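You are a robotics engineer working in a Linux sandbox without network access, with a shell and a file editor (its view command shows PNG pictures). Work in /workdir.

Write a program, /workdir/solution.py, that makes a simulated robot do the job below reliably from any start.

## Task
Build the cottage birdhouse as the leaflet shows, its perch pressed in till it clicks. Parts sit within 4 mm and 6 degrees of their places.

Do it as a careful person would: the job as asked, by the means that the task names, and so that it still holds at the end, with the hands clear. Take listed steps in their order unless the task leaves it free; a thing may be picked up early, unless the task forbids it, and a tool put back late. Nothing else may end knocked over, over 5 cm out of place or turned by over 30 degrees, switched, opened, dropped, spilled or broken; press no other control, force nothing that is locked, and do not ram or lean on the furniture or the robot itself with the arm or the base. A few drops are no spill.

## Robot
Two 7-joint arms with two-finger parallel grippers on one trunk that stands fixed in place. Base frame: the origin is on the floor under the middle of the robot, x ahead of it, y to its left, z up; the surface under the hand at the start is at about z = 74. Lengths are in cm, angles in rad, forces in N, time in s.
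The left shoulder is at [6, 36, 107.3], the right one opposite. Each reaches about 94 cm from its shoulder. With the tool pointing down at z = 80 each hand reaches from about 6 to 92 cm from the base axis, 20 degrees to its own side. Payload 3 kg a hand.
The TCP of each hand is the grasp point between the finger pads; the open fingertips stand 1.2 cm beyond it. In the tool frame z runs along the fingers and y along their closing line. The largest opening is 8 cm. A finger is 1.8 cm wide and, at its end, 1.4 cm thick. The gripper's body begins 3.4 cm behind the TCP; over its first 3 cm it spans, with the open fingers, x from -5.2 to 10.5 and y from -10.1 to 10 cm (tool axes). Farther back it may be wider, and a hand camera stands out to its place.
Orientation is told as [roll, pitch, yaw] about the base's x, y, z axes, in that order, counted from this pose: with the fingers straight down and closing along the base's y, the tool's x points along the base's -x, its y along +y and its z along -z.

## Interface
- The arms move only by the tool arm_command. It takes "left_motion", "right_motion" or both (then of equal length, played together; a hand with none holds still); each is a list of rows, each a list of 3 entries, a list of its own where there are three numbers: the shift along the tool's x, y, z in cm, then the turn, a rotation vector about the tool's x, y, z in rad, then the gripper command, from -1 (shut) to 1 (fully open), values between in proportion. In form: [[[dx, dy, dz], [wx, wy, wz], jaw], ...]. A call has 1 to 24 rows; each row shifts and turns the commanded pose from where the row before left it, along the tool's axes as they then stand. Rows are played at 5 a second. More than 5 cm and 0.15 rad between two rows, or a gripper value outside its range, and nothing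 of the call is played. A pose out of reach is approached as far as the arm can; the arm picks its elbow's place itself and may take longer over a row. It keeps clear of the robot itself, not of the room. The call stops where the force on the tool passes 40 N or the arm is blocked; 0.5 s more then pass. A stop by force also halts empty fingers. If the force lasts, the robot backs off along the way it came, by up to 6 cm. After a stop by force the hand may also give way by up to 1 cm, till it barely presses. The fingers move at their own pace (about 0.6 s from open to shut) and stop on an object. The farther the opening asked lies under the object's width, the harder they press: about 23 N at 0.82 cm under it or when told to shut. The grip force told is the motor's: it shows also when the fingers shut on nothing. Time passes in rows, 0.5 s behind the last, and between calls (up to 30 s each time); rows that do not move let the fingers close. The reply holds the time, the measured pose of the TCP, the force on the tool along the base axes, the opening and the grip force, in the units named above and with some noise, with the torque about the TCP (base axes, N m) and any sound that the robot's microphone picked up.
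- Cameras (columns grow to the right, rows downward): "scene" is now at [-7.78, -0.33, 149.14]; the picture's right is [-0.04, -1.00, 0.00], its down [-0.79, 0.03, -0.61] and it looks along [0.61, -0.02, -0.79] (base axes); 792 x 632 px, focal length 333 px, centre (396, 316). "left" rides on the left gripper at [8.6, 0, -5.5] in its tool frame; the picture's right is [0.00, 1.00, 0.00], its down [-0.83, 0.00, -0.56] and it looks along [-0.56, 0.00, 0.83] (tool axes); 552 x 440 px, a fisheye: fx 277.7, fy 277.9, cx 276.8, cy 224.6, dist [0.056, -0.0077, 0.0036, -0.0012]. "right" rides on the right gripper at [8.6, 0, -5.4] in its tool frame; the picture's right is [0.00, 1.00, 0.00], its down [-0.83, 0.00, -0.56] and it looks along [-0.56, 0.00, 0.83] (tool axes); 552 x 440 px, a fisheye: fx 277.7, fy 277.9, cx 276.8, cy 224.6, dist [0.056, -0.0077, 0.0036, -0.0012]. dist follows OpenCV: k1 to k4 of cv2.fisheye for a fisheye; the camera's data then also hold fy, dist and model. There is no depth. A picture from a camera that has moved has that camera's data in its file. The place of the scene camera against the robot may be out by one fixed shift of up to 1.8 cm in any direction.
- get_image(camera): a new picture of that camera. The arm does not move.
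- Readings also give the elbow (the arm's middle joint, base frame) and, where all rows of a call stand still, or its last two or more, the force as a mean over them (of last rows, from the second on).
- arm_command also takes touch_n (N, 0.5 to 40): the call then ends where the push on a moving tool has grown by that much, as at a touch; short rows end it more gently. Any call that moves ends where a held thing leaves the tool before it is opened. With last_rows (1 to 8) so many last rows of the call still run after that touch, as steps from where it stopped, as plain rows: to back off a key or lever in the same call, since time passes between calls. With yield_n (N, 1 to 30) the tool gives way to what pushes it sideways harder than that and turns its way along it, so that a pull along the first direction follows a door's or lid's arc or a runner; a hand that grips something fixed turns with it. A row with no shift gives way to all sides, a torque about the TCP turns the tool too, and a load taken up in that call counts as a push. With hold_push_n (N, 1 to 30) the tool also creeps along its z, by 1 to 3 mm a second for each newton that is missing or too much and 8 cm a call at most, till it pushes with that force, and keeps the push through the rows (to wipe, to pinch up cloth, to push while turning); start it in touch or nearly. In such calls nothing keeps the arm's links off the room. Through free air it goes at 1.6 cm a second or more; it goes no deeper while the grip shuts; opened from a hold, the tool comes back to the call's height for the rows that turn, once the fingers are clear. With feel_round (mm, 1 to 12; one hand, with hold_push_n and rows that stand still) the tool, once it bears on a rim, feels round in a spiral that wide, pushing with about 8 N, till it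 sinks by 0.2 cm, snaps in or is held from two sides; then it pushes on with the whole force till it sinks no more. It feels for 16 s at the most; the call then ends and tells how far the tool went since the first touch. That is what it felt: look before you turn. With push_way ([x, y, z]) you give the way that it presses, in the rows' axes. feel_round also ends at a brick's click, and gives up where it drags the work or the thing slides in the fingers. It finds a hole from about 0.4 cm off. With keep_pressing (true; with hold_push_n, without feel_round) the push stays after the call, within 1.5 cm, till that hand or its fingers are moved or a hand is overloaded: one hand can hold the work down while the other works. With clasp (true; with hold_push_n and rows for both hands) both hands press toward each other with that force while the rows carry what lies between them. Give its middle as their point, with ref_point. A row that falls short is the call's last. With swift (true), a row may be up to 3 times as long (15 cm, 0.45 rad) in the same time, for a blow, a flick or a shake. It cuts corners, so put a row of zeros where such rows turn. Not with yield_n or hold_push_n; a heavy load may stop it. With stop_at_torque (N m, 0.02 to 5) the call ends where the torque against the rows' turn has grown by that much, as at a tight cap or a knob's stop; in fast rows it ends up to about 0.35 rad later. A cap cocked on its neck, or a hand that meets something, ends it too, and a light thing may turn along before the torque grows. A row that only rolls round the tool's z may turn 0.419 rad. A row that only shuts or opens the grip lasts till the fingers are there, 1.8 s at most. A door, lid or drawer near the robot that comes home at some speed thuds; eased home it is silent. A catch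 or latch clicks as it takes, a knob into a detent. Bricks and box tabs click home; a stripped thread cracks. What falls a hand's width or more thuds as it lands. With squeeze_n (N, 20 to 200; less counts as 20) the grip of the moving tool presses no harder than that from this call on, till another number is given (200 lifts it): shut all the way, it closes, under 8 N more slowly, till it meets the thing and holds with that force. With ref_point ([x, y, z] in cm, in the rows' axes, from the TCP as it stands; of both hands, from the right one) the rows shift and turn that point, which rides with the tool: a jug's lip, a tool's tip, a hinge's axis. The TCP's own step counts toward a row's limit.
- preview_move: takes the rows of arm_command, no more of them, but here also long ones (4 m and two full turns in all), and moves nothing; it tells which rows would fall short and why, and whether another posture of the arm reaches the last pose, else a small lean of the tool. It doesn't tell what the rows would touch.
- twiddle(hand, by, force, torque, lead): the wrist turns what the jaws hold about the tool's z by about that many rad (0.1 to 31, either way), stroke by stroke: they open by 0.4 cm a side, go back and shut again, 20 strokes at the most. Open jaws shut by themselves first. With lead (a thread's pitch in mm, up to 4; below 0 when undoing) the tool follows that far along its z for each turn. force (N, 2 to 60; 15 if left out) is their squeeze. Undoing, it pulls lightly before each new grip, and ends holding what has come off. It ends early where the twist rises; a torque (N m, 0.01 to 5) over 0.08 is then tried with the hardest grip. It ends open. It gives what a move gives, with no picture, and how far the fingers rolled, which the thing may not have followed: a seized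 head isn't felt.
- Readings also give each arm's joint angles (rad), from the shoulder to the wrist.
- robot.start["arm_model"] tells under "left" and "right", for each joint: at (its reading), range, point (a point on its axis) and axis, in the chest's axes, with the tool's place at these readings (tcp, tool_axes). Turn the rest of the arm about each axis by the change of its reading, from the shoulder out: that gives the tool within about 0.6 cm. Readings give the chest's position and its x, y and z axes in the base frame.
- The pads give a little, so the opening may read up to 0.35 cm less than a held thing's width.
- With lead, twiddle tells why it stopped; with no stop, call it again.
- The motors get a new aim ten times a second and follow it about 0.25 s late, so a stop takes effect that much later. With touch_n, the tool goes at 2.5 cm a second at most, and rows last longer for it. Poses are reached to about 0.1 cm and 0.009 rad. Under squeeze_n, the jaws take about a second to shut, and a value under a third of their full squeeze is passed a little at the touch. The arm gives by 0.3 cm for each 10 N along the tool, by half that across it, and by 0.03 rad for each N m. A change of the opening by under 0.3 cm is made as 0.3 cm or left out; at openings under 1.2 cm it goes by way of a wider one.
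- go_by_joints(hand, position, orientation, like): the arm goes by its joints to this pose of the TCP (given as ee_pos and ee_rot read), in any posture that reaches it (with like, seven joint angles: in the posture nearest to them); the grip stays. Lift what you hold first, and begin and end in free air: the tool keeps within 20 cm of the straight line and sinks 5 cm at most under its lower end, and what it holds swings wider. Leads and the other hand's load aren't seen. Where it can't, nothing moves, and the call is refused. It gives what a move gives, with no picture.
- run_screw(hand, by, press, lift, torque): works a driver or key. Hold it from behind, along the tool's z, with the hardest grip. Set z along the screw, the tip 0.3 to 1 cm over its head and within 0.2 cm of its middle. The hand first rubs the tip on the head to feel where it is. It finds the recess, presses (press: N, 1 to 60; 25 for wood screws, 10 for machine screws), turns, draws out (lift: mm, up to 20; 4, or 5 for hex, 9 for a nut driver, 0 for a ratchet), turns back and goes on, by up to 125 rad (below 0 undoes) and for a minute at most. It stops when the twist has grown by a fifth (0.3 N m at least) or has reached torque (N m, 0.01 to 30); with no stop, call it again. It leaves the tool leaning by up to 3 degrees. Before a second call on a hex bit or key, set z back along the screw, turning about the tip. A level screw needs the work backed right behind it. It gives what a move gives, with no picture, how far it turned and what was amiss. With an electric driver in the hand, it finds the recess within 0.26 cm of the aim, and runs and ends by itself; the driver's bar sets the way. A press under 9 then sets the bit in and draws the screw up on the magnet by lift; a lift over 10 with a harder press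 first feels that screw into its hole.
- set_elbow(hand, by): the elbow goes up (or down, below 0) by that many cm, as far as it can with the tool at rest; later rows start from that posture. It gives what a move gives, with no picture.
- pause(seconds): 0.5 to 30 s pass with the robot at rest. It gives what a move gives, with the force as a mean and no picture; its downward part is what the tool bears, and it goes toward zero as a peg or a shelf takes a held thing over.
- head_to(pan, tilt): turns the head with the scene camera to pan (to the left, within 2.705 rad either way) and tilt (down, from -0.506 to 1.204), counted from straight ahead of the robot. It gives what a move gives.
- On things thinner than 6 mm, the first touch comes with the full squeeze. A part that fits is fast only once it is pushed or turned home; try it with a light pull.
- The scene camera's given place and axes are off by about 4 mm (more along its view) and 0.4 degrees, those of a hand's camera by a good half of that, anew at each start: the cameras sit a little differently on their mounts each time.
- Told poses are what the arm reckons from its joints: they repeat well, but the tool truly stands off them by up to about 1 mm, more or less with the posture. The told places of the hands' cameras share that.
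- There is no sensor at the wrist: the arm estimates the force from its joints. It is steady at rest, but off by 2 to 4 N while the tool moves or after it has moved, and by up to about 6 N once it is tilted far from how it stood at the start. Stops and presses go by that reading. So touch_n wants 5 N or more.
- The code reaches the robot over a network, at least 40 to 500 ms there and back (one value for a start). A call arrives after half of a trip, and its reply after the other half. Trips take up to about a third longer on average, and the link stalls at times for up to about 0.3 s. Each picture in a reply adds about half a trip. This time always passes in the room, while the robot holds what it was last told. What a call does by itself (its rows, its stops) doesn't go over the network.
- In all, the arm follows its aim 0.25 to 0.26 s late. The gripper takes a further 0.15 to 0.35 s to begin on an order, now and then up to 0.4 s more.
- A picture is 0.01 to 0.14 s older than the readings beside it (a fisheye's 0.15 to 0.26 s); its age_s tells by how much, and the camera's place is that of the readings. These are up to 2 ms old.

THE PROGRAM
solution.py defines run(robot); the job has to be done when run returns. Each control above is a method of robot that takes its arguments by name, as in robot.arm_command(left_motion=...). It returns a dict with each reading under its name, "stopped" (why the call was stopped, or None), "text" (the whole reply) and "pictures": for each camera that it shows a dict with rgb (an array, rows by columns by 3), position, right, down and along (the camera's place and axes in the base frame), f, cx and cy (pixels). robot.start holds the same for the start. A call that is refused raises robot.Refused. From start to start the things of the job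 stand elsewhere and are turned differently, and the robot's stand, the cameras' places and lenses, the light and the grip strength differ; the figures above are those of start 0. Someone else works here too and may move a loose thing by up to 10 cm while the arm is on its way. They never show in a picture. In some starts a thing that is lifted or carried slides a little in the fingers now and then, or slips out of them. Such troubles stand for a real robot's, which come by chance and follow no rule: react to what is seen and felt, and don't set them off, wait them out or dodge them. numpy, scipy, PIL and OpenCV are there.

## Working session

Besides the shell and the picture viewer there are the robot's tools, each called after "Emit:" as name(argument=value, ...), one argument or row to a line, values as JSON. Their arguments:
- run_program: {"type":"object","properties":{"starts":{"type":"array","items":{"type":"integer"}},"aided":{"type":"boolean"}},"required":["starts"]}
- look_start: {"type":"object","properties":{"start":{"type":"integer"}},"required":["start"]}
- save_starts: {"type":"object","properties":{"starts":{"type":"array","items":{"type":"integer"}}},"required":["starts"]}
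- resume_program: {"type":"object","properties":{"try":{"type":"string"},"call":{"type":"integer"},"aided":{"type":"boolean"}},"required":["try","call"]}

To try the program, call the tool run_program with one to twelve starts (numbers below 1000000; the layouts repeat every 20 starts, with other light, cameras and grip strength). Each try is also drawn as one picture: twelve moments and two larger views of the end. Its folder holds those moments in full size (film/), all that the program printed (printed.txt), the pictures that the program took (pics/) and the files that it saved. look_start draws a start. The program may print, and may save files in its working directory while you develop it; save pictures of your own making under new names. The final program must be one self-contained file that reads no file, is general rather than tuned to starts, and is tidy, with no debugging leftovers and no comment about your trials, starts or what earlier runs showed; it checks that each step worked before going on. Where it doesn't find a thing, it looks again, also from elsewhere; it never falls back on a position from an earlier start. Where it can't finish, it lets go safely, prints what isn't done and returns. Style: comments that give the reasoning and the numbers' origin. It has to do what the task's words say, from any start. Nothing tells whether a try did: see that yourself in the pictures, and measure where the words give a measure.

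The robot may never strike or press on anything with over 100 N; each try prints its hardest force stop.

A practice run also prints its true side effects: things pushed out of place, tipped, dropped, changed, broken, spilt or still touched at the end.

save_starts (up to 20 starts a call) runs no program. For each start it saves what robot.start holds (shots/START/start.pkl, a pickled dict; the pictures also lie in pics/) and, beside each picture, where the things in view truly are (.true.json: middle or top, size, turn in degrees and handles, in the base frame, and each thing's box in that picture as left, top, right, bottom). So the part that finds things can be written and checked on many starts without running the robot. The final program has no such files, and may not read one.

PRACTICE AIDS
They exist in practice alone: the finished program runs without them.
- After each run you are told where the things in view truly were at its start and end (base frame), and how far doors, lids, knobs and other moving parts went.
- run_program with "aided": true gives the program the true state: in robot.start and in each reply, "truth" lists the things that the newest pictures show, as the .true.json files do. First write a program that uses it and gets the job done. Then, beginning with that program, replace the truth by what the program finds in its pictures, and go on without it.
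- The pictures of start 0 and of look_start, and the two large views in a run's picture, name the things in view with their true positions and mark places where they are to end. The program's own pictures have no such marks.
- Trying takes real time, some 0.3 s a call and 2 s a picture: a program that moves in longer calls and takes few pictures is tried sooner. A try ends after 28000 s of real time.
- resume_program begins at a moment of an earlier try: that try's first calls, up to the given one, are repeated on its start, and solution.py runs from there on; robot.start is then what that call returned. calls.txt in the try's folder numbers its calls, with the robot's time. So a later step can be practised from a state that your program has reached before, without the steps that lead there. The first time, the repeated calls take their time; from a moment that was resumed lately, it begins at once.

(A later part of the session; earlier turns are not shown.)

```bash
cd /workdir; cat src/70_hands.py
```

```text
# ------------------------------------------------------------------------------------------------- handling things

# Where a part does not go in at the measured place, it is tried there once more and then round it, on a grid about as
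# fine as the joint's play. The first number counts along the camera's line of sight, where the measurement is least sure.
NUDGES = 0.09 * np.array([(0, 0)] + sorted(itertools.product(range(-3, 4), range(-2, 3)),
                                           key=lambda n: np.hypot(n[0], 1.3 * n[1]))[:23])
# A way to bring a thing somewhere: its cost, the posture to set out in, the grasp, and the tool's two poses.
Plan = collections.namedtuple('Plan', 'cost home grasp pick place')


def from_above(shape, pose, grasp):
    """The tool poses for a grasp of a shape at `pose`, as far as they lean by less than 70 degrees and clear the table.
    The fingertips may all but touch it."""
    bodies = (fingers(grasp.opening), 0.04), (HAND, 0.25)
    return [tool for tool in (pose @ T @ grasp.tool for T in shape.turns) if tool[2, 2] < -0.34 and
            all(carry(tool, body.corners)[:, 2].min() > TABLE + least for body, least in bodies)]


def between_pads(way, tool):
    """The direction nearest to `way` in which the hand can go without its pads brushing what stands between them."""
    return unit(way - tool[:3, 1] * (way @ tool[:3, 1]))


class Hands(Bench):
    """Picking things up, laying them down and putting them into their seats."""

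    def __init__(self, robot):
        super().__init__(robot)
        self.failures = []                   # tool poses that did not work out; others are tried before them

    def options(self, arm, thing, pose, grasp, way=Z):
        """Yields (cost, tool pose) for each clear way to have the hand on a thing at `pose`, coming from `way`."""
        blocks = [other for other in self.things if other is not thing and (other is self.base or other.shape.stock)]
        jaws = fingers(grasp.opening)
        for tool in sorted(from_above(thing.shape, pose, grasp), key=lambda T: abs(heading(T))):
            # The fingertips may all but touch the base and the racks, too; all else is given some room.
            if any(gap(body, tool, block.shape, block.pose, least) < least
                   for block in blocks for body, least in ((jaws, 0.04), (HAND, 0.3))):
                continue
            room = min(self.room(arm, shift(*(k * between_pads(way, tool))) @ tool, grasp.opening, [thing, *blocks], 1.5)
                       for k in (0, 2.5, 7))
            costs = []
            for home in range(len(arm.homes)) if room > 0.25 else ():
                q = arm.posture(tool, home)
                if q is not None and self.arm_room(arm, q) > 1:
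                    costs.append(np.sum((q - arm.homes[home]) ** 2) / 4 + (home > 0) + arm.chain.strain(q))
                    if arm.chain.strain(q) < 1:
                        break
            if costs:
                failures = sum(np.less(apart(tool, T), (2.0, 0.3)).all() for T in self.failures)
                yield min(costs) + 3 * (1.5 - room + failures), tool

    def plan(self, arm, thing, targets, grasps, way=Z):
        """The best way to bring a thing to one of the targets, or None."""
        pairs, plans = [], []
        for grasp in grasps:
            picks = list(itertools.islice(self.options(arm, thing, thing.pose, grasp), 5))
            places = [option for target in targets if picks
                      for option in itertools.islice(self.options(arm, thing, target, grasp, way), 5)]
            pairs += [(grasp.cost + a + b, grasp, pick, place) for a, pick in picks for b, place in places]
        for cost, grasp, pick, place in sorted(pairs, key=lambda pair: pair[0])[:12]:
            for home in range(len(arm.homes)):
                q = arm.posture(pick, home)
                if q is None or any(plan.cost <= cost + 0.3 * home for plan in plans):
                    continue
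                arch = arm.arch(q, pick, place, max(pick[2, 3], place[2, 3]) + 8)
                if self.arm_room(arm, q) > 1 and self.way(arm, arm.homes[home], arm.lookout, raised(pick, 7),
                                                          grasp.opening):
                    # Without a direct way to the place, it can go by its lookout.
                    strain = arch.strain if arch and self.arm_room(arm, arch.joints) > 1 else 6
                    plans.append(Plan(cost + 0.3 * home + max(strain, arm.chain.strain(q)), home, grasp, pick, place))
        return min(plans, key=lambda plan: plan.cost, default=None)

    def seize(self, arm, thing, targets, grasps, way=Z):
        """Takes hold of a thing. Its `goal` is then that one of the targets, or of their equals, which the grip suits."""
        if not arm.calibrated:
            self.calibrate(arm)
        for _ in range(5):
            plan = self.plan(arm, thing, targets, grasps, way)
            if plan is None:
                raise OutOfReach(f'there is no way to take the {thing.name}')
            _, home, grasp, pick, place = plan
            dbg('plan', thing.name, arm.side, round(plan.cost, 1), home, pick[:3, 3], round(heading(pick) / DEG), round(heading(place) / DEG))  #dbg
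            self.park(arm, home)
            grip, expected = inv(thing.pose) @ pick, thing.pose
            self.failures.append(pick)
            self.travel(arm, shift(*(7 * between_pads(Z, pick))) @ pick, grasp.opening)
            # Only a thing that was seen just now, from straight above, and found where it should be, is reached for.
            if self.relocate(arm, thing) and np.less(apart(thing.pose, expected), (1.0, 0.15)).all():
                break
            self.failures.pop()
        else:
            raise Trouble(f'the {thing.name} does not stay put')
        # A part that leans in its rack is come at where its top is. The hand then goes over to where that belongs, so
        # that the pads straighten it.
        level = thing.holder.pose @ thing.seat if thing.holder else levelled(thing.shape, thing.pose)
        straight = upright(thing.pose, level)
        aside = ((thing.pose - straight) @ grip)[:3, 3]
        pick = shift(*aside) @ straight @ grip
        arm.settle(shift(*(5 * between_pads(Z, pick))) @ pick)
        # The fingertips may meet the table a little early; on the thing itself they would stop higher.
        if arm.glide(pick, 0.6, touch_n=8):
            grip = grip @ inv(pick) @ arm.pose
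        if apart(arm.pose, pick)[0] > 0.6:
            raise Lost(thing.holder or thing) if thing.holder is not self.base else Trouble('the fingers met something')
        if thing.holder:
            arm.go(arm.aim @ shift(y=-aside @ pick[:3, 1]), 0.6)
        arm.grip(0)
        dbg('width', thing.name, arm.reading('grip_width'), arm.reading('force'), arm.reading('grip_force'))  #dbg
        if not -0.45 < arm.opening - grasp.width < 0.25:
            arm.grip(grasp.opening)
            raise Trouble(f'the jaws missed the {thing.name}')
        self.failures.pop()
        thing.origin = thing.pose
        thing.local = thing.seat = inv(grip)
        thing.holder, thing.goal, arm.load, arm.width = arm, place @ inv(grip), thing, arm.opening

    def fetch(self, arm, thing, targets, grasps, way=Z):
        self.seize(arm, thing, targets, grasps, way)
        arm.go(raised(arm.aim, 1.0 if thing is self.base else 2.5), 0.6)   # the racks' slots are up to 1.6 deep

    def release(self, arm, way=Z, length=6.0):
        """Opens by 5 mm a side, which disturbs no neighbour, and draws back. What it held is left on the base, and
        counts as lost till it has been seen in its seat."""
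        if arm.load:
            arm.load.put(arm.load.pose, self.base)
            arm.load.lost, arm.load = True, None
        arm.grip(arm.width + 1.0)
        arm.go(shift(*(length * way)) @ arm.aim, 1.5)

    def move(self, thing, targets):
        """Lays a thing down elsewhere on the table, with the nearer arm that can."""
        grasps = thing.shape.handles or thing.shape.grasps
        self.park_both()
        for arm in self.nearest(thing.middle[1]):
            if self.plan(arm, thing, targets, grasps):
                self.fetch(arm, thing, targets, grasps)
                self.lay_down(arm, thing.goal)
                self.relocate(arm, thing)
                return
        raise OutOfReach(f'there is no way to move the {thing.name}')

    def lay_down(self, arm, pose):
        """Lowers the held thing to a pose on the table till it is felt to touch, and lets go of it there."""
        thing = arm.load
        self.travel(arm, raised(pose, 1.5) @ inv(thing.local))
        arm.feel(-Z, 1.6, 0.2, 7)
        arm.load = None
        thing.put(pose)
        self.release(arm)

    def follow_slide(self, view, thing):
        """Notes if a held part has slid or turned in the fingers. Its edges run close together, so that a fit catches
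        on the wrong ones; it is therefore begun at every 3 mm of the way down, as far as the pads would still hold it."""
        def best(starts, spread, reaches=(6, 4, 2, 2)):
            fits = [self.measure([view], {thing: spread}, reaches)[thing] for thing.local in starts]
            return max(fits, key=lambda fit: fit[0])

        down, pads = unit(-view.tool[2, :3] * (1, 0, 1)), fingers(round(view.arm.opening - 0.6, 1))
        starts = [shift(*slide) @ thing.seat for slide in [0.3 * X, -0.3 * X, *np.outer(np.arange(-0.6, 3.1, 0.3), down)]]
        starts = [thing.seat] + [T for T in starts if gap(pads, np.eye(4), thing.shape, T, 1) < 0]
        kept, slid = best(starts[:1], HELD), best(starts, SLID)
        # One picture tells depth poorly, so by chance alone a freer fit finds more of the edges. That is taken off.
        if thing.shape is FINCH:             # held at two round ends, it readily pitches by up to 8 degrees
            chance = 0.08
            turned = best([turn(thing.seat[:3, 1], angle) @ T for angle in (0, 0.1, -0.1) for T in starts],
                          PITCHED, (9, 5, 3, 2))
        else:
            chance = 0.19
            turned = best([turn(Y, angle) @ slid[1] for angle in (0, 0.12, -0.12, 0.24, -0.24)], TURNED, (14, 9, 5, 3, 2))
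        gains = [kept[0], slid[0] - chance, turned[0] - 1.7 * chance]
        _DBG['slide'] = gains, slid[1] @ inv(thing.seat), turned[1] @ inv(thing.seat)  #dbg
        np.argmax(gains) and dbg('slid', np.round(gains, 2), (slid[1] @ inv(thing.seat))[:3, 3].round(2), rotvec(turned[1] @ inv(thing.seat)).round(2))  #dbg
        thing.local = thing.seat = [thing.seat, slid[1], turned[1]][np.argmax(gains)]

    def sight(self, arm, also, bar=0.65):
        """Measures the held part and the base, and `also` some parts on that, in one picture, so that the camera's own
        errors cancel. Unless the base has been sought already, it or one of those parts has to reach `bar`."""
        view, thing = arm.look(), arm.load
        self.follow_slide(view, thing)
        for other in also:
            other.local = other.seat
        self.follow_base(view, also)
        fits = self.measure([view], {thing: HELD, self.base: LYING, **dict.fromkeys(also, SEATED)}, (4, 3, 2, 2))
        if max(fits[other][0] for other in (self.base, *also)) < (0.4 if self.base.sought else bar):
            raise Lost(self.base)
        if fits[thing][0] < 0.25:
            raise Trouble(f'the {thing.name} does not sit in the fingers as it should')
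        for other, (support, local) in fits.items():
            if support > 0.3 or other is self.base:
                other.local = local
        return view

    def line_up(self, arm, seat, tip, height, way, also):
        """Brings the held part's `tip` to `height` over where it enters. `seat` gives the part's aim in the room."""
        thing = arm.load
        for attempt in range(5):
            view = self.sight(arm, also, 0.4)                      # so close, the part hides much of its seat
            want, have = shift(*(height * way)) @ seat(), view.tool @ thing.local
            error = carry(want, tip) - carry(have, tip)
            askew = rotvec(want @ inv(have))
            dbg('line_up', error.round(3), askew.round(3))  #dbg
            across = np.linalg.norm(np.cross(error, way))
            if np.linalg.norm(askew) > 0.012 and attempt < 2:
                arm.settle(want @ inv(thing.local))
                continue
            if across > 0.025 or abs(error @ way) > 0.1:
                arm.glide(shift(*error) @ arm.aim, 0.8)
            if across < 0.15:
                return
        raise Trouble(f'the {thing.name} will not line up')

    def insert(self, arm, seat, depth, hosts):
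        """Puts the held part down into its seat, which is `depth` deep. `hosts` are the parts that take it, if not the
        base: the two posts for a wall, the roof for the finch."""
        thing = arm.load
        tip = (0, 0, thing.shape.corners[:, 2].min())

        def aim():
            if len(hosts) != 2:
                return hosts[0].pose @ inv(hosts[0].seat) @ seat if hosts else self.base.pose @ seat
            a, b = (carry(post.pose, (0, 0, POST_TOP)) for post in hosts)
            yaw = yaw_of(self.base.pose @ seat)
            return flat(*(a + b)[:2] / 2, self.base.pose[2, 3], yaw + wrap(np.arctan2(*(b - a)[1::-1]) - yaw, np.pi))

        self.travel(arm, raised(self.base.pose @ seat, depth + 3.2) @ inv(thing.local))   # it may have slid by 3 cm
        self.sight(arm, hosts)
        arm.settle(raised(aim(), depth + 0.4) @ inv(thing.local))
        # Each push is long enough to meet the seat's floor, even if the part is 4 mm higher than it seems.
        first = min(depth, 1.6) + 0.4
        # The camera sees the finch nearly from the level of its peg, which makes its distance twice as unsure.
        ahead = unit((carry(arm.aim @ CAMERA, (0, 0, 0)) - thing.middle) * (1, 1, 0))
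        for nudge in NUDGES @ [ahead * (-2 if thing.shape is FINCH else 1), np.cross(Z, ahead)]:
            self.line_up(arm, lambda: shift(*nudge) @ aim(), tip, depth + 0.4, Z, hosts)
            top = arm.aim[2, 3]
            left = arm.feel(-Z, first + 0.4, 0.12, 7) - 0.4
            if left < 0.55 and depth > first:                      # a wall has found its grooves, and goes on faster
                left = arm.feel(-Z, depth + 0.4 - first + left - 0.7, 0.4, 8)
                left = arm.feel(-Z, 0.7 + left + 0.4, 0.12, 7) - 0.4
            dbg('left', round(left, 2), arm.reading('force'))  #dbg
            if left < 0.55:
                break
            arm.go(raised(arm.aim, top - arm.aim[2, 3]), 0.5)
        else:
            raise Trouble(f'the {thing.name} does not go in')
        self.release(arm)
        dbg('rel', (inv(seat) @ thing.local)[:3, 3])  #dbg

    def check_seat(self, arm, thing, seat):
        """Looks, also from farther up, whether a part that has left the hand sits in its seat."""
        thing.local = thing.seat = seat
        for height in (0, 5):
            arm.go(raised(arm.aim, height), 2.0, slack=1.5)
            if thing in self.locate(arm.look(), thing):
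                thing.lost = False
                return
        raise Lost(thing, 'is not seen in its seat')
```

```bash
cd /workdir; cat src/20_kit.py
```

```text
# -------------------------------------------------------------------------------------------------------- the kit
# All sizes were measured in close pictures of the parts.

FRONT = turn(X, 90 * DEG)                    # a face that looks along -y, with its outline in x and z
SLOPE = np.tan(40 * DEG)                     # pitch of the gables and the roof
HALF_TURNS, QUARTER_TURNS, ANY_TURN = ([turn(Z, 2 * np.pi * k / n) for k in range(n)] for n in (2, 4, 12))

# The base, about the middle of its top. Its front, with the cake and the fences, is toward -y.
HOUSE = shift(0, 2.5, 0)                     # middle of the house and of the nest's hole
CAKE_HOLE = shift(0, -7.7, 0)
SOCKETS = [shift(x, y, 0) for y in (7.5, -2.5) for x in (5.5, -5.5)]
SLOTS = [shift(x, -8.3, 0) for x in (6.0, -6.0)]
BASE = Shape('base', [box(-10, 10, -10.3, 10.3, -BLOCK, 0)], marks=[
    (np.eye(4), rectangle(20, 20.6), 'G', 1), (HOUSE, ring(2.29, 48), 'G', -1), (CAKE_HOLE, ring(1.59, 36), 'G', -1),
    *[(T, rectangle(1.3, 1.3), 'G', -1) for T in SOCKETS], *[(T, rectangle(6.1, 0.7), 'G', -1) for T in SLOTS]],
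    colour='green')
# It is too wide for the jaws, so they reach into its two round holes and hold the wood between them.
BASE.grasps = [Grasp(tool_at((0, -3.05, 0.05), yaw), 6.56, 7.9) for yaw in (0, np.pi)]

# The cake and the plug, about the middle of their feet. The fingertips stay above the depth of their holes.
WELL = 1.4


def stub(radius):
    """A cylinder 3 cm high with chamfers of 1 mm."""
    return [np.vstack([prism(ring(radius), 0.1, 2.9), prism(ring(radius - 0.1), 0, 3)])]


CAKE = Shape('seed cake', stub(1.5), 'yellow warm', [(shift(z=3), ring(1.12), 'white', 1)], turns=ANY_TURN, spacing=0.15)
CAKE.patches = [('yellow', [prism(ring(1.5, 12), 0, 3)]), ('seed', [prism(ring(1.3, 12), 2.9, 3)])]
CAKE.grasps = [Grasp(tool_at((0, 0, 2.85), 0), 3.0, 4.6)]
PLUG = Shape('nest plug', stub(2.2), 'warm', [(shift(z=3), ring(1.92), 'R', -1)], turns=ANY_TURN)
PLUG.patches = [('cork', [prism(ring(2.2, 12), 0, 3)]), ('peat', [prism(ring(1.8, 12), 2.9, 3)])]
PLUG.grasps = [Grasp(tool_at((0, 0, 2.85), 0), 4.4, 6.0)]

# A post, about the middle of its shoulder: a core that runs on as the tenon, and four ribs with grooves between.
POST_TOP, TENON = 10.6, 1.2
POST = Shape('corner post', [box(-0.6, 0.6, -0.6, 0.6, -TENON, POST_TOP)] + [
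    box(0.35 * x, 1.1 * x, 0.35 * y, 1.1 * y, 0, POST_TOP) for x in (-1, 1) for y in (-1, 1)],
    'white', colour='white', turns=QUARTER_TURNS)
POST.grasps = [Grasp(tool_at((0, 0, POST_TOP - 1.5), 0), 2.2, 3.6)]

# The walls, about the middle of their feet, with their faces toward -y and +y.
PEAK = 16.2


def wall(half, *top):
    """A wall's plate, from half its width and the right half of its top. Its lower corners are chamfered."""
    side = [(half - 0.2, 0), (half, 0.2), *top]
    return plate(side + [(-x, z) for x, z in side], -0.3, 0.3)


GABLE_PLATE = wall(4.85, (4.85, PEAK - 4.85 * SLOPE), (0, PEAK))
GABLE = Shape('gable wall', [GABLE_PLATE], 'blue', colour='blue', turns=HALF_TURNS)
GABLE.grasps = [Grasp(tool_at((0, 0, PEAK - 2.1), 0), 0.6, 2.6)]
BOSS = shift(0, -1.2, 6.0)                   # mouth of the perch's hole, in the boss on the entrance wall
ENTRANCE = Shape('entrance wall', [GABLE_PLATE, carry(BOSS, plate(ring(1.0, 20), 0, 1.0))], ['blue', 'R'],
                 [(BOSS @ FRONT, ring(0.35, 12), 'R', -1)])
ENTRANCE.patches = [('blue', [GABLE_PLATE])]
ENTRANCE.grasps = [Grasp(T @ GABLE.grasps[0].tool, 0.6, 2.6) for T in HALF_TURNS]
WINDOW = Shape('window wall', [wall(4.35, (4.35, 11))], 'blue', colour='blue', turns=HALF_TURNS)
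# Next to the taller entrance wall in the rack, the hand's body has to lie along the slope of that wall's gable.
WINDOW.grasps = [Grasp(tool_at((0, 0, 9.7), 0), 0.6, 2.6),
                 Grasp(tool_at((-2.2, 0, 10.9), 0, -40 * DEG), 0.6, 2.6, cost=2),
                 Grasp(tool_at((2.2, 0, 10.9), 0, 40 * DEG), 0.6, 2.6, cost=4)]

# A fence, likewise. Held by its edges it faces the camera; the lean keeps the hand's body off the perch, and
# the inner finger stays 3 mm above the cake.
SLOT_DEPTH = 1.4
PICKET = np.array([(-0.525, 1.8), (0.525, 1.8), (0.525, 5.1), (0, 5.7), (-0.525, 5.1)])
FENCE = Shape('picket fence', [plate(PICKET + (x, 0), -0.3, 0.3) for x in (-2.475, -0.825, 0.825, 2.475)] + [
    np.vstack([box(-3, 3, -0.3, 0.3, 0.1, 1.85), box(-3, 3, -0.2, 0.2, 0, 0.1)])], 'white', colour='white',
    turns=HALF_TURNS, extras=[box(-2.9, 2.9, -0.15, 0.15, 3.8, 4.5)], spacing=0.2)
FENCE.grasps = [Grasp(tool_at((0, 0, 4.8), 90 * DEG, -lean * DEG), 6.0, 7.2, cost=abs(lean - 20) / 5)
                for lean in (20, 28)]

# The perch, about the middle of its shoulder, with the tenon toward +y. It is eight-sided, and both its ends are
# chamfered. The hand has to lean back from the wall so that its camera clears the gable; the pads' lowest corners then
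# come to 0.12 above the table.
PERCH_HALF, PERCH_TENON = 0.6, 0.8
PERCH = Shape('perch', [np.vstack([plate(ring(r, n), y0 + a, y1 - b), plate(ring(r - a - b, n), y0, y1)])
                        for r, n, y0, y1, a, b in ((0.65, 8, -3.8, 0, 0.16, 0), (0.35, 16, -0.1, PERCH_TENON, 0, 0.15))],
              'R warm dark', colour='wood', spacing=0.15)
PERCH.grasps = [Grasp(tool_at((0, -2.4, 1.0), -90 * DEG, 45 * DEG), 1.2, 2.8)]
# Just to move it, the hand comes straight down; near its own root the arm reaches the table only with a leaning hand.
# Each lean is given with the TCP's height over the table that leaves 0.15 under the pads, and with its cost.
LEANS = [(0, 1.35, 0), (25 * DEG, 1.6, 2), (-25 * DEG, 1.6, 2)]
PERCH.handles = [Grasp(tool_at((0, y, height - PERCH_HALF), (yaw + half) * DEG, lean), width, width + 1.5, cost + extra)
                 for half in (0, 180) for lean, height, extra in LEANS
                 for y, yaw, width, cost in ((-1.9, 90, 1.2, 0), (-1.5, 0, 4.6, 2))]

# The roof, about the hole in the top of its ridge, which runs along y.
ROOF_HIGH, ROOF_THICK = 10.0, 2.65           # from the ridge's top to the eaves, and to the top of the hollow under it
RIDGE = box(-0.9, 0.9, -7.5, 7.5, -2.45, 0)
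SLABS = [plate([(0, -ROOF_THICK), (8.45 * s, -ROOF_HIGH), (8.9 * s, -9.45), (0, -1.7)], -7.5, 7.5) for s in (-1, 1)]
ROOF = Shape('roof', [RIDGE, *SLABS], ['white', 'red', 'red'], [(np.eye(4), ring(0.35, 12), 'G', -1)], turns=HALF_TURNS)
ROOF.patches = [('red', SLABS), ('white', [RIDGE])]
ROOF.grasps = [Grasp(tool_at((0, 0, -0.6), 90 * DEG), 1.8, 3.4)]

# The finch, about the foot of its collar, with its head toward +x and its peg toward -z.
PEG = 1.3
FINCH_BODY = [ellipsoid((0, 0, 1.85), (1.78, 1.04, 1.22)), ellipsoid((1.35, 0, 3.35), (0.82, 0.82, 0.82)),
              ellipsoid((-2.05, 0, 2.65), (1.0, 0.45, 0.36))]
FINCH = Shape('finch', FINCH_BODY + [prism(ring(0.7, 16), 0, 0.8), prism(ring(0.3, 12), -PEG, 0.1)],
              ['yellow unblue'] * 3 + ['R unblue'] * 2, spacing=0.15)
FINCH.patches = [('yellow', FINCH_BODY)]
# It lies on a flank and is held from head to tail, at its longest: the jaws squeeze it out if they are 5 mm off that.
# A hand that leans toward its back by 45 degrees has it upright when it leans the other way.
ON_FLANK = [turn(X, roll * DEG) for roll in (90, -90)]
FINCH.grasps = [Grasp(shift(-0.35, 0, 2.45) @ inv(T) @ tool_at((0, -0.2 * side, 0.7), -90 * side * DEG, 45 * DEG),
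                      4.75, 6.4) for T, side in zip(ON_FLANK, (1, -1))]
# If it has come to rest on breast and peg, it is held by its flanks, and the hand halves that tilt.
ON_BREAST = turn(Y, 63 * DEG)
FINCH.grasps.append(Grasp(tool_at((0, 0, 1.95), 0, -32 * DEG), 1.8, 3.4))
# Just to move it, it may also be held from peg to back.
FINCH.handles = [Grasp(shift(*point) @ inv(T) @ tool_at((0, 0, height - 0.9), (yaw + half) * DEG, lean),
                       width, width + 1.6, cost + extra)
                 for half in (0, 180) for lean, height, extra in LEANS for point, turns, yaw, width, cost in (
                     ((-0.35, 0, 2.45), ON_FLANK, 90, 4.75, 0), ((-0.1, 0, 1.15), ON_FLANK, 0, 4.9, 2),
                     ((-0.2, 0, 2.1), [ON_BREAST], 0, 1.8, 0)) for T in turns]
# Once it stands on the ridge it is turned from above, by its flanks.
FINCH_TWIST = [Grasp(tool_at((0, 0, 2.3), yaw), 1.8, 3.4) for yaw in (0, np.pi)]

# The room that the finished house takes up, in the base's frame.
HOUSE_SPACE = Shape('house', [BASE.corners, box(-9, 9, -9, 10, 0, 19)])

FINCH.rests = [raised(T, TABLE + 0.9) for T in ON_FLANK] + [raised(ON_BREAST, TABLE + 1.1)]
BASE.mistakes = QUARTER_TURNS[1:]
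FINCH.mistakes = [about((0, 0, 1.85), turn(axis, np.pi)) for axis in (X, Y, Z)]
PERCH.mistakes = [about((0, y, 0), turn(Z, np.pi)) for y in (-1.2, -1.5, -1.8)] + [shift(y=0.6), shift(y=-0.6)]
CAKE.mistakes = PLUG.mistakes = [about((0, 0, 1.5), turn(Y, np.pi))]
POST.mistakes = [about((0, 0, POST_TOP / 2), turn(Y, np.pi))]
# The sides on which each part may lie after a fall, as quarter turns from upright.
for part, tumbles in ((CAKE, (Y, 2 * Y)), (PLUG, (Y, 2 * Y)), (POST, (Y, 2 * Y)), (FENCE, (X, Y)),
                      (WINDOW, (X, Y, 2 * Y)), (GABLE, (X, Y)), (ENTRANCE, (-X, X, Y, -Y))):
    part.falls = [part.resting(turn(axis, 90 * DEG)) for axis in tumbles]


def rack(name, outline, stock):
    """A wooden rack, about its middle on the table, with the (shape, pose) of each part that stands in it."""
    block = box(*outline, 0, BLOCK)
    shape = Shape(name, [block], marks=[(shift(z=BLOCK), np.array(outline)[[[0, 2], [1, 2], [1, 3], [0, 3]]], 'R', 1)])
    shape.patches = [('rack', [block]), (stock[0][0].patches[0][0], [carry(T, part.corners) for part, T in stock])]
    shape.stock = stock
    return shape


POST_RACK = rack('rack of the posts', (-2.5, 2.5, -11.5, 11.5), [
    (POST, shift(0, y, 2.1)) for y in (-8.7, -2.9, 2.9, 8.7)])
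WALL_RACK = rack('rack of the walls', (-6.1, 6.1, -11.5, 11.5), [
    (part, shift(0, y, 0.8)) for part, y in ((WINDOW, -9), (WINDOW, -3), (ENTRANCE, 3), (GABLE, 9))])
FENCE_RACK = rack('rack of the fences', (-4.15, 10.7, -4.75, 4.75), [(FENCE, shift(0, y, 0.6)) for y in (-2.6, 2.6)])
FENCE_RACK.mistakes = HALF_TURNS[1:]

# The leaflet faces the robot and leans back from its foot by 30 degrees. The table stands square to the robot.
LEAFLET = Shape('leaflet', [prism([(0, 0), (15, 0), (15, 27), (0, 0.5)], -21, 21)[:, [2, 0, 1]]], colour='white')
LEAFLET.yaws = np.array([-100, -90, -80]) * DEG
TABLE_SIZE = (72, 126)

# The hand, in the tool's frame (z along the fingers): body, the box on one side, camera and its stalk, wrist.
HAND_SOLIDS = [np.vstack([box(-1.9, 1.9, -10.1, 10.1, -11.2, -3.4), box(-3.2, 3.2, -3.2, 3.2, -11.2, -9.0)]),
               box(-5.2, -2.5, -1.8, 1.8, -8.5, -4.8),
               plate([(7.4, -6.7), (9.7, -5.2), (11.4, -7.3), (9.2, -8.9)], -1.5, 1.5),
               plate([(2.5, -9.4), (8.5, -7.0), (8.5, -8.2), (2.5, -10.6)], -0.6, 0.6),
               prism(ring(5.0, 12), -26, -11.2)]
HAND, PALM = Shape('hand', HAND_SOLIDS), Shape('palm', HAND_SOLIDS[:1])


@functools.lru_cache(maxsize=None)
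def fingers(opening):
    """Each finger is a straight end with the pad, and a root that slants outward."""
    end = box(-0.9, 0.9, 0, 1.4, -1.0, 1.2)
    root = np.vstack([box(-0.95, 0.95, 0.7, 1.5, -1.0, -0.9), box(-1.05, 1.05, 1.0, 2.65, -3.5, -3.0)])
    return Shape('fingers', [(s + [0, opening / 2, 0]) * [1, side, 1] for side in (-1, 1) for s in (end, root)])


def handles(shape, points, yaws, width, back, slant=45):
    """Ways to hold a shape only to move it: at each point from all round the closing line, square and at a `slant`,
    as far as the hand's body clears it and the pads cover it. The TCP stays `back` short of the point, to keep the
    fingertips off the table."""
    tools = [tool_at(point, yaw * DEG, (side + lean) * DEG) @ shift(z=-back)
             for point in points for yaw in yaws for side in (0, 90, 180, 270) for lean in (0, slant)]
    return [Grasp(T, width, min(width + 1.6, 7.4)) for T in tools
            if gap(HAND, T, shape, np.eye(4), 1) > 0.3 and gap(fingers(width - 0.6), T, shape, np.eye(4), 1) < 0]


# A hand that leans first one way and then the other gives a thing a quarter turn. Close to the table it can lean toward
# its camera by 36 degrees only, so it leans the other way by 54.
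CAKE.handles = CAKE.grasps + handles(CAKE, [(0, 0, 1.5)], [0], 3.0, 0.8, 54)
PLUG.handles = PLUG.grasps + handles(PLUG, [(0, 0, 1.5)], [0], 4.4, 0.8, 54)
POST.handles = handles(POST, [(0, 0, z) for z in (POST_TOP - 2, 6, 2)], [0], 2.2, 0.75)
FENCE.handles = FENCE.grasps + [grasp for back in (1.8, 1.0) for grasp in handles(FENCE, [(0, 0, 3.0)], [90], 6.0, back)]
FENCE.handles += handles(FENCE, [(0.825, 0, 3.6)], [0], 0.6, 0.5)
# Lying flat, it can also be held from its foot to the tip of a picket.
FENCE.handles += [Grasp(shift(0.825, 0, 2.85) @ turn(X, roll * DEG) @ tool_at((0, 0, 1.0), yaw), 5.7, 7.2, 2)
                  for roll in (90, -90) for yaw in (0, np.pi)]
for part, half, eaves, yaws in ((WINDOW, 4.35, 11, [0]), (GABLE, 4.85, 12, [0]), (ENTRANCE, 4.85, 12, [0, 180])):
    rim = [(side * (half - 1.4), 0, z) for side in (-1, 1) for z in (eaves - 1.4, eaves / 2, 1.4)]
    part.handles = part.grasps + handles(part, rim, yaws, 0.6, 0)
```

```bash
cd /workdir; cat src/50_arm.py
```

```text
# ----------------------------------------------------------------------------------------------------------- arms

CAMERA = shift(8.565, 0, -5.445) @ turn(Y, -34.23 * DEG) @ turn(Z, 90 * DEG)   # a hand's camera, in the tool's frame


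def heading(T):
    """The yaw of a tool pose in the sense of tool_at, read from its closing line."""
    return np.arctan2(-T[0, 1], T[1, 1])


class Chain:
    """An arm's joints. For each small step the robot changes them as little as it can, so its posture can be foreseen."""

    # Balls that cover wrist and forearm: how far out along the sixth axis, how far back along the fifth, and radius.
    BALLS = np.array([(0, 0, 5.8), (8, 0, 5.5), (7.5, 9, 4.5), (5, 17, 5), (0, 22, 6.5), (0, 30, 6.5), (0, 38, 7)])

    def __init__(self, model, chest, sign):
        self.at, self.range, self.sign = np.array(model['at']), np.array(model['range']), sign
        points, axes = carry(chest, model['point']), unit(np.array(model['axis'])) @ chest[:3, :3].T
        self.shoulder = points[0]
        self.lines = np.stack([np.column_stack([points, np.ones(7)]), np.column_stack([axes, np.zeros(7)])], axis=-1)
        self.twists = np.zeros((7, 4, 4))
        self.twists[:, :3, :3], self.twists[:, :3, 3] = np.cross(np.eye(3), axes[:, None]), np.cross(points, axes)
        self.tool = chest @ frame(model['tcp'], model['tool_axes'])

    def forward(self, q):
        """The tool's pose, a point on each joint's axis, and that axis."""
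        angle = (q - self.at)[:, None, None]
        turns = np.eye(4) + np.sin(angle) * self.twists + (1 - np.cos(angle)) * self.twists @ self.twists
        frames = np.array(list(itertools.accumulate(turns, np.matmul)))
        lines = frames @ self.lines
        return frames[-1] @ self.tool, lines[:, :3, 0], lines[:, :3, 1]

    def balls(self, q):
        _, points, axes = self.forward(q)
        return points[4] + self.sign * self.BALLS[:, :2] @ [-axes[5], axes[4]]   # one arm mirrors the other

    def slack(self, q):
        """How far the joints are from their stops. With the elbow under 0.65 rad the arm is within 3 mm of stretched."""
        return min((q - self.range[:, 0]).min(), (self.range[:, 1] - q).min(), q[3] - 0.65)

    def strain(self, q):
        """A price for being near a stop or having the wrist stretched straight, where the arm follows less well."""
        return 12 * max(0.3 - self.slack(q), 0.4 - abs(q[5]), 0)

    def follow(self, q, poses):
        """The joint angles at each of the poses, which lie close together, or None if the arm can't go through them."""
        track = []
        for T in poses:
            for _ in range(10):              # Newton's steps; near a singular posture it takes several short ones
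                U, points, axes = self.forward(q)
                J = np.hstack([np.cross(axes, U[:3, 3] - points) / 100, axes])
                R = T[:3, :3] @ U[:3, :3].T
                error = np.concatenate([(T - U)[:3, 3] / 100, (R - R.T)[[2, 0, 1], [1, 2, 0]] / 2])
                change = J @ np.linalg.solve(J.T @ J + 1e-6 * np.eye(6), error)
                size = np.abs(change).max()
                q = q + change / max(size / 0.2, 1)
                if size < 0.05:
                    break
            if size >= 0.05 or self.slack(q) < -0.15:
                return None
            track.append(q)
        return track


def blend(A, B, share, winding=0):
    """The pose at that share of the way from A to B. The heading changes for itself, so that a level thing stays
    level; it goes the short way round, or with `winding` the long one."""
    a, b = heading(A), heading(B)
    swing = wrap(b - a)
    first = turn(Z, -a) @ A
    T = turn(Z, a + share * (swing - winding * np.copysign(2 * np.pi, swing))) @ first
    T = T @ turn(rotvec(inv(first) @ turn(Z, -b) @ B), share)
    T[:3, 3] = A[:3, 3] + share * (B[:3, 3] - A[:3, 3])
    return T


def extent(A, B):
    """The length of the way from A to B, and how far it turns at the most."""
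    a, b = heading(A), heading(B)
    return apart(A, B)[0], abs(wrap(b - a)) + apart(turn(Z, -a) @ A, turn(Z, -b) @ B)[1]


def stations(path):
    """Poses along a path, after its first one, 5 cm and 0.25 rad apart at the most."""
    counts = [1 + int(max(np.divide(extent(A, B), (5.0, 0.25)))) for A, B in zip(path, path[1:])]
    return [blend(A, B, k / n) for A, B, n in zip(path, path[1:], counts) for k in range(1, n + 1)]


# A way from one pose to another: its corners, (pose, joint angles) all along the part where it crosses over things, the
# joint angles at its end, and the strain on the joints.
Arch = collections.namedtuple('Arch', 'path crossing joints strain')


class Arm:
    """One arm with its hand. `aim` mirrors the commanded pose, from which the robot counts each row."""

    def __init__(self, robot, side):
        self.robot, self.side, self.reply = robot, side, robot.start
        self.sign = 1 if side == 'left' else -1
        self.aim, self.jaw = self.pose, 1.0
        self.mount = np.eye(4)               # correction of the camera's told place, found on the base
        self.load, self.width = None, 0.0    # the thing that it holds, and the opening that this leaves
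        self.calibrated, self.settled = False, True
        self.clicks = 0                      # how often a click was heard while it moved or waited
        chest = frame(robot.start['chest position'], robot.start['chest axes'])
        self.chain, self.postures = Chain(robot.start['arm_model'][side], chest, self.sign), {}
        # It waits off to its side, where its camera overlooks half the table and the scene camera sees past it.
        self.lookout = tool_at((47, 46 * self.sign, 110), -15 * DEG * self.sign, 22 * DEG)
        # The postures in which it may set out from there: the elbow straight up, or swung in or out by 30 to 50 degrees.
        seeds = [np.array([1.3 * side, -swing, -1.2 * side, 2.1, -0.6 * side * swing, 1.6, 0.6 * side * swing])
                 for side, swing in ((0, 0), (-1, 0.45), (1, 0.5), (-1, 0.75), (1, 0.8))]
        self.homes = [self.chain.follow(q, stations([self.chain.forward(q)[0], self.lookout]))[-1] for q in seeds]

    def note(self, reply):
        self.reply = reply
        self.clicks += any(line.startswith('heard') and ('snap' in line or 'click' in line)
                           for line in reply['text'].split('\n'))

    def reading(self, name):
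        return np.array(self.reply[f'{self.side}_{name}'], float)

    @property
    def pose(self):
        T = shift(*self.reading('ee_pos'))
        T[:3, :3] = Rotation.from_euler('xyz', self.reading('ee_rot')).as_matrix() @ DOWN[:3, :3]
        return T

    @property
    def opening(self):
        return round(float(self.reading('grip_width')), 1)

    @property
    def joints(self):
        return self.reading('joint angles')

    def lifted(self, T, height):
        """T, raised to `height` as far as the arm reaches. By its model, the wrist's middle lies 20.7 behind the TCP
        and 8.8 aside, and gets 72 from the shoulder."""
        for rise in np.arange(height - T[2, 3], 0, -1.0):
            wrist = carry(raised(T, rise), (0, 0, -20.7)) - self.chain.shoulder
            if np.linalg.norm(wrist - 8.8 * unit(wrist - T[:3, 2] * (wrist @ T[:3, 2]))) < 71:
                return raised(T, rise)
        return T

    def arch(self, q, start, goal, height):
        """The way up from `start`, across at `height` and down to `goal`, or None. It turns the short way round,
        unless the last joint gets near its stop and the long way is better."""
        A, B, best = self.lifted(start, height), self.lifted(goal, height), None
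        for winding in (0, 1):
            if winding and (best and best.strain < 1.2 or abs(wrap(heading(B) - heading(A))) < 60 * DEG):
                break
            M = self.lifted(blend(A, B, 0.5, winding), height)
            path = [A, B] if max(apart(M, blend(A, B, 0.5))) < 0.5 else [A, M, B]
            up, across, down = stations([start, A]), stations(path), stations([B, goal])
            track = self.chain.follow(q, up + across + down)
            if track:
                strain = max(12 * (0.3 - min(map(self.chain.slack, track[len(up):]))), self.chain.strain(track[-1]))
                if best is None or strain < best.strain - 0.6:
                    best = Arch(path, list(zip(across, track[len(up):])), track[-1], strain)
        return best

    def posture(self, T, home=0):
        """The joint angles in which the arm would come down to T from its lookout, or None if it would be cramped."""
        key = T.round(2).tobytes(), home
        if key not in self.postures:
            arch = self.arch(self.homes[home], self.lookout, T, T[2, 3] + 8)
            self.postures[key] = arch.joints if arch and arch.strain < 3 else None
        return self.postures[key]

    def rows(self, poses):
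        """One row for each pose, and the commanded pose after them."""
        rows, aim = [], self.aim
        for T in poses:
            d = inv(aim) @ T
            d = np.r_[d[:3, 3].round(2), rotvec(d).round(4)]       # the robot takes shifts in steps of 0.01 cm
            rows.append([d[:3].tolist(), d[3:].tolist(), self.jaw])
            aim = aim @ step(d)
        return {f'{self.side}_motion': rows}, aim

    def go_home(self, home):
        """Goes by its joints to the lookout, and into one of its postures there."""
        angles = Rotation.from_matrix(self.lookout[:3, :3] @ DOWN[:3, :3]).as_euler('xyz')
        self.reply = self.robot.go_by_joints(hand=self.side, position=self.lookout[:3, 3].tolist(),
                                             orientation=angles.tolist(), like=self.homes[home].tolist())
        self.aim, self.settled = self.pose if self.reply['stopped'] else self.lookout, False

    def play(self, poses, **options):
        """Sends one row for each pose. Returns why the call was stopped, or None."""
        rows, aim = self.rows(poses)
        self.note(self.robot.arm_command(**rows, **options))
        self.aim, self.settled = self.pose if self.reply['stopped'] else aim, False
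        if self.load and ('left the tool' in (self.reply['stopped'] or '') or self.opening < self.width - 0.45):
            thing, self.load = self.load, None
            thing.put(thing.pose)
            raise Lost(thing, 'has slipped out of the fingers')
        return self.reply['stopped']

    def glide(self, T, speed, **options):
        """Goes straight to T at `speed` cm a row at most, easing in and out. Returns why it was stopped, or None."""
        start, (distance, angle) = self.aim, extent(self.aim, T)
        rows = max(distance / speed, angle / (0.032 * max(speed, 1)))
        calls = max(1, int(np.ceil(rows / 19)))
        n = int(np.ceil(rows / calls))
        pace = np.array([0.3, 0.7] + [1.0] * (n - 2) + [0.6, 0.3, 0.1] if n >= 2 else [0.5, 0.5])
        for call in range(calls):
            stopped = self.play([blend(start, T, s) for s in (call + np.cumsum(pace) / pace.sum()) / calls], **options)
            if stopped:
                return stopped
        return None

    def go(self, T, speed=4.0, slack=0.5, **options):
        """A move that has to arrive within `slack`."""
        for _ in range(2):
            stopped = self.glide(T, speed, **options) if max(apart(self.aim, T)) > 0.005 else None
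            distance, angle = apart(self.pose, T)
            if distance > 0.5 or angle > 0.05:
                self.aim = self.pose
            if stopped or distance < slack and angle < slack / 10:
                break
        if stopped or distance > slack or angle > slack / 10:
            raise Trouble(f'the {self.side} hand fell {distance:.1f} cm and {angle:.2f} rad short: {stopped}')

    def settle(self, T):
        """A fine move. The arm leaves out turns under 0.009 rad, so the last row is made a larger one."""
        self.go(T @ turn(Z, 0.035), 1.0, touch_n=10)
        self.play([T, T])

    def feel(self, way, length, speed, force):
        """Moves along `way` till it has gone `length` or meets `force`. Returns how much is left of that length."""
        goal = self.pose[:3, 3] + length * way
        self.glide(shift(*(length * way)) @ self.aim, speed, touch_n=force)
        return (goal - self.pose[:3, 3]) @ way

    def feel_round(self, way, force):
        """Lets the robot push along `way` and feel for a hole in a spiral, 4 mm wide."""
        self.play([self.aim] * 3, hold_push_n=force, feel_round=4, push_way=(way @ self.aim[:3, :3]).round(3).tolist())
        self.aim = self.pose

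    def set_jaws(self, opening):
        """Sets the opening, in cm, for the rows to come; 0 shuts the jaws with their full force."""
        self.jaw = float(np.clip(opening / 4 - 1, -1, 1))

    def grip(self, opening):
        self.set_jaws(opening)
        self.play([self.aim] * 4)            # the jaws take up to 0.75 s to begin and 0.6 s to travel

    def look(self):
        if not self.settled:                 # the picture is up to 0.26 s old, so the arm has to have rested that long
            self.note(self.robot.pause(seconds=0.5))
            self.settled = True
        view = View(self.robot.get_image(camera=self.side)['pictures'][self.side])
        # The camera's axes are told more finely than the tool's, but its place may be 2 mm off the arm's reckoning.
        view.arm, view.tool = self, view.pose @ inv(CAMERA)
        view.tool[:3, 3] = self.pose[:3, 3]
        view.pose = view.tool @ CAMERA @ self.mount
        view.screens = [(fingers(self.opening), view.tool), (PALM, view.tool)]
        return view

    def eye_on(self, point, distance, yaw, lean):
        """The tool pose from which the camera has `point` in the middle of its picture."""
        T = tool_at((0, 0, 0), yaw, lean)
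        return shift(*(point - carry(T @ CAMERA, (0, 0, distance)))) @ T
```

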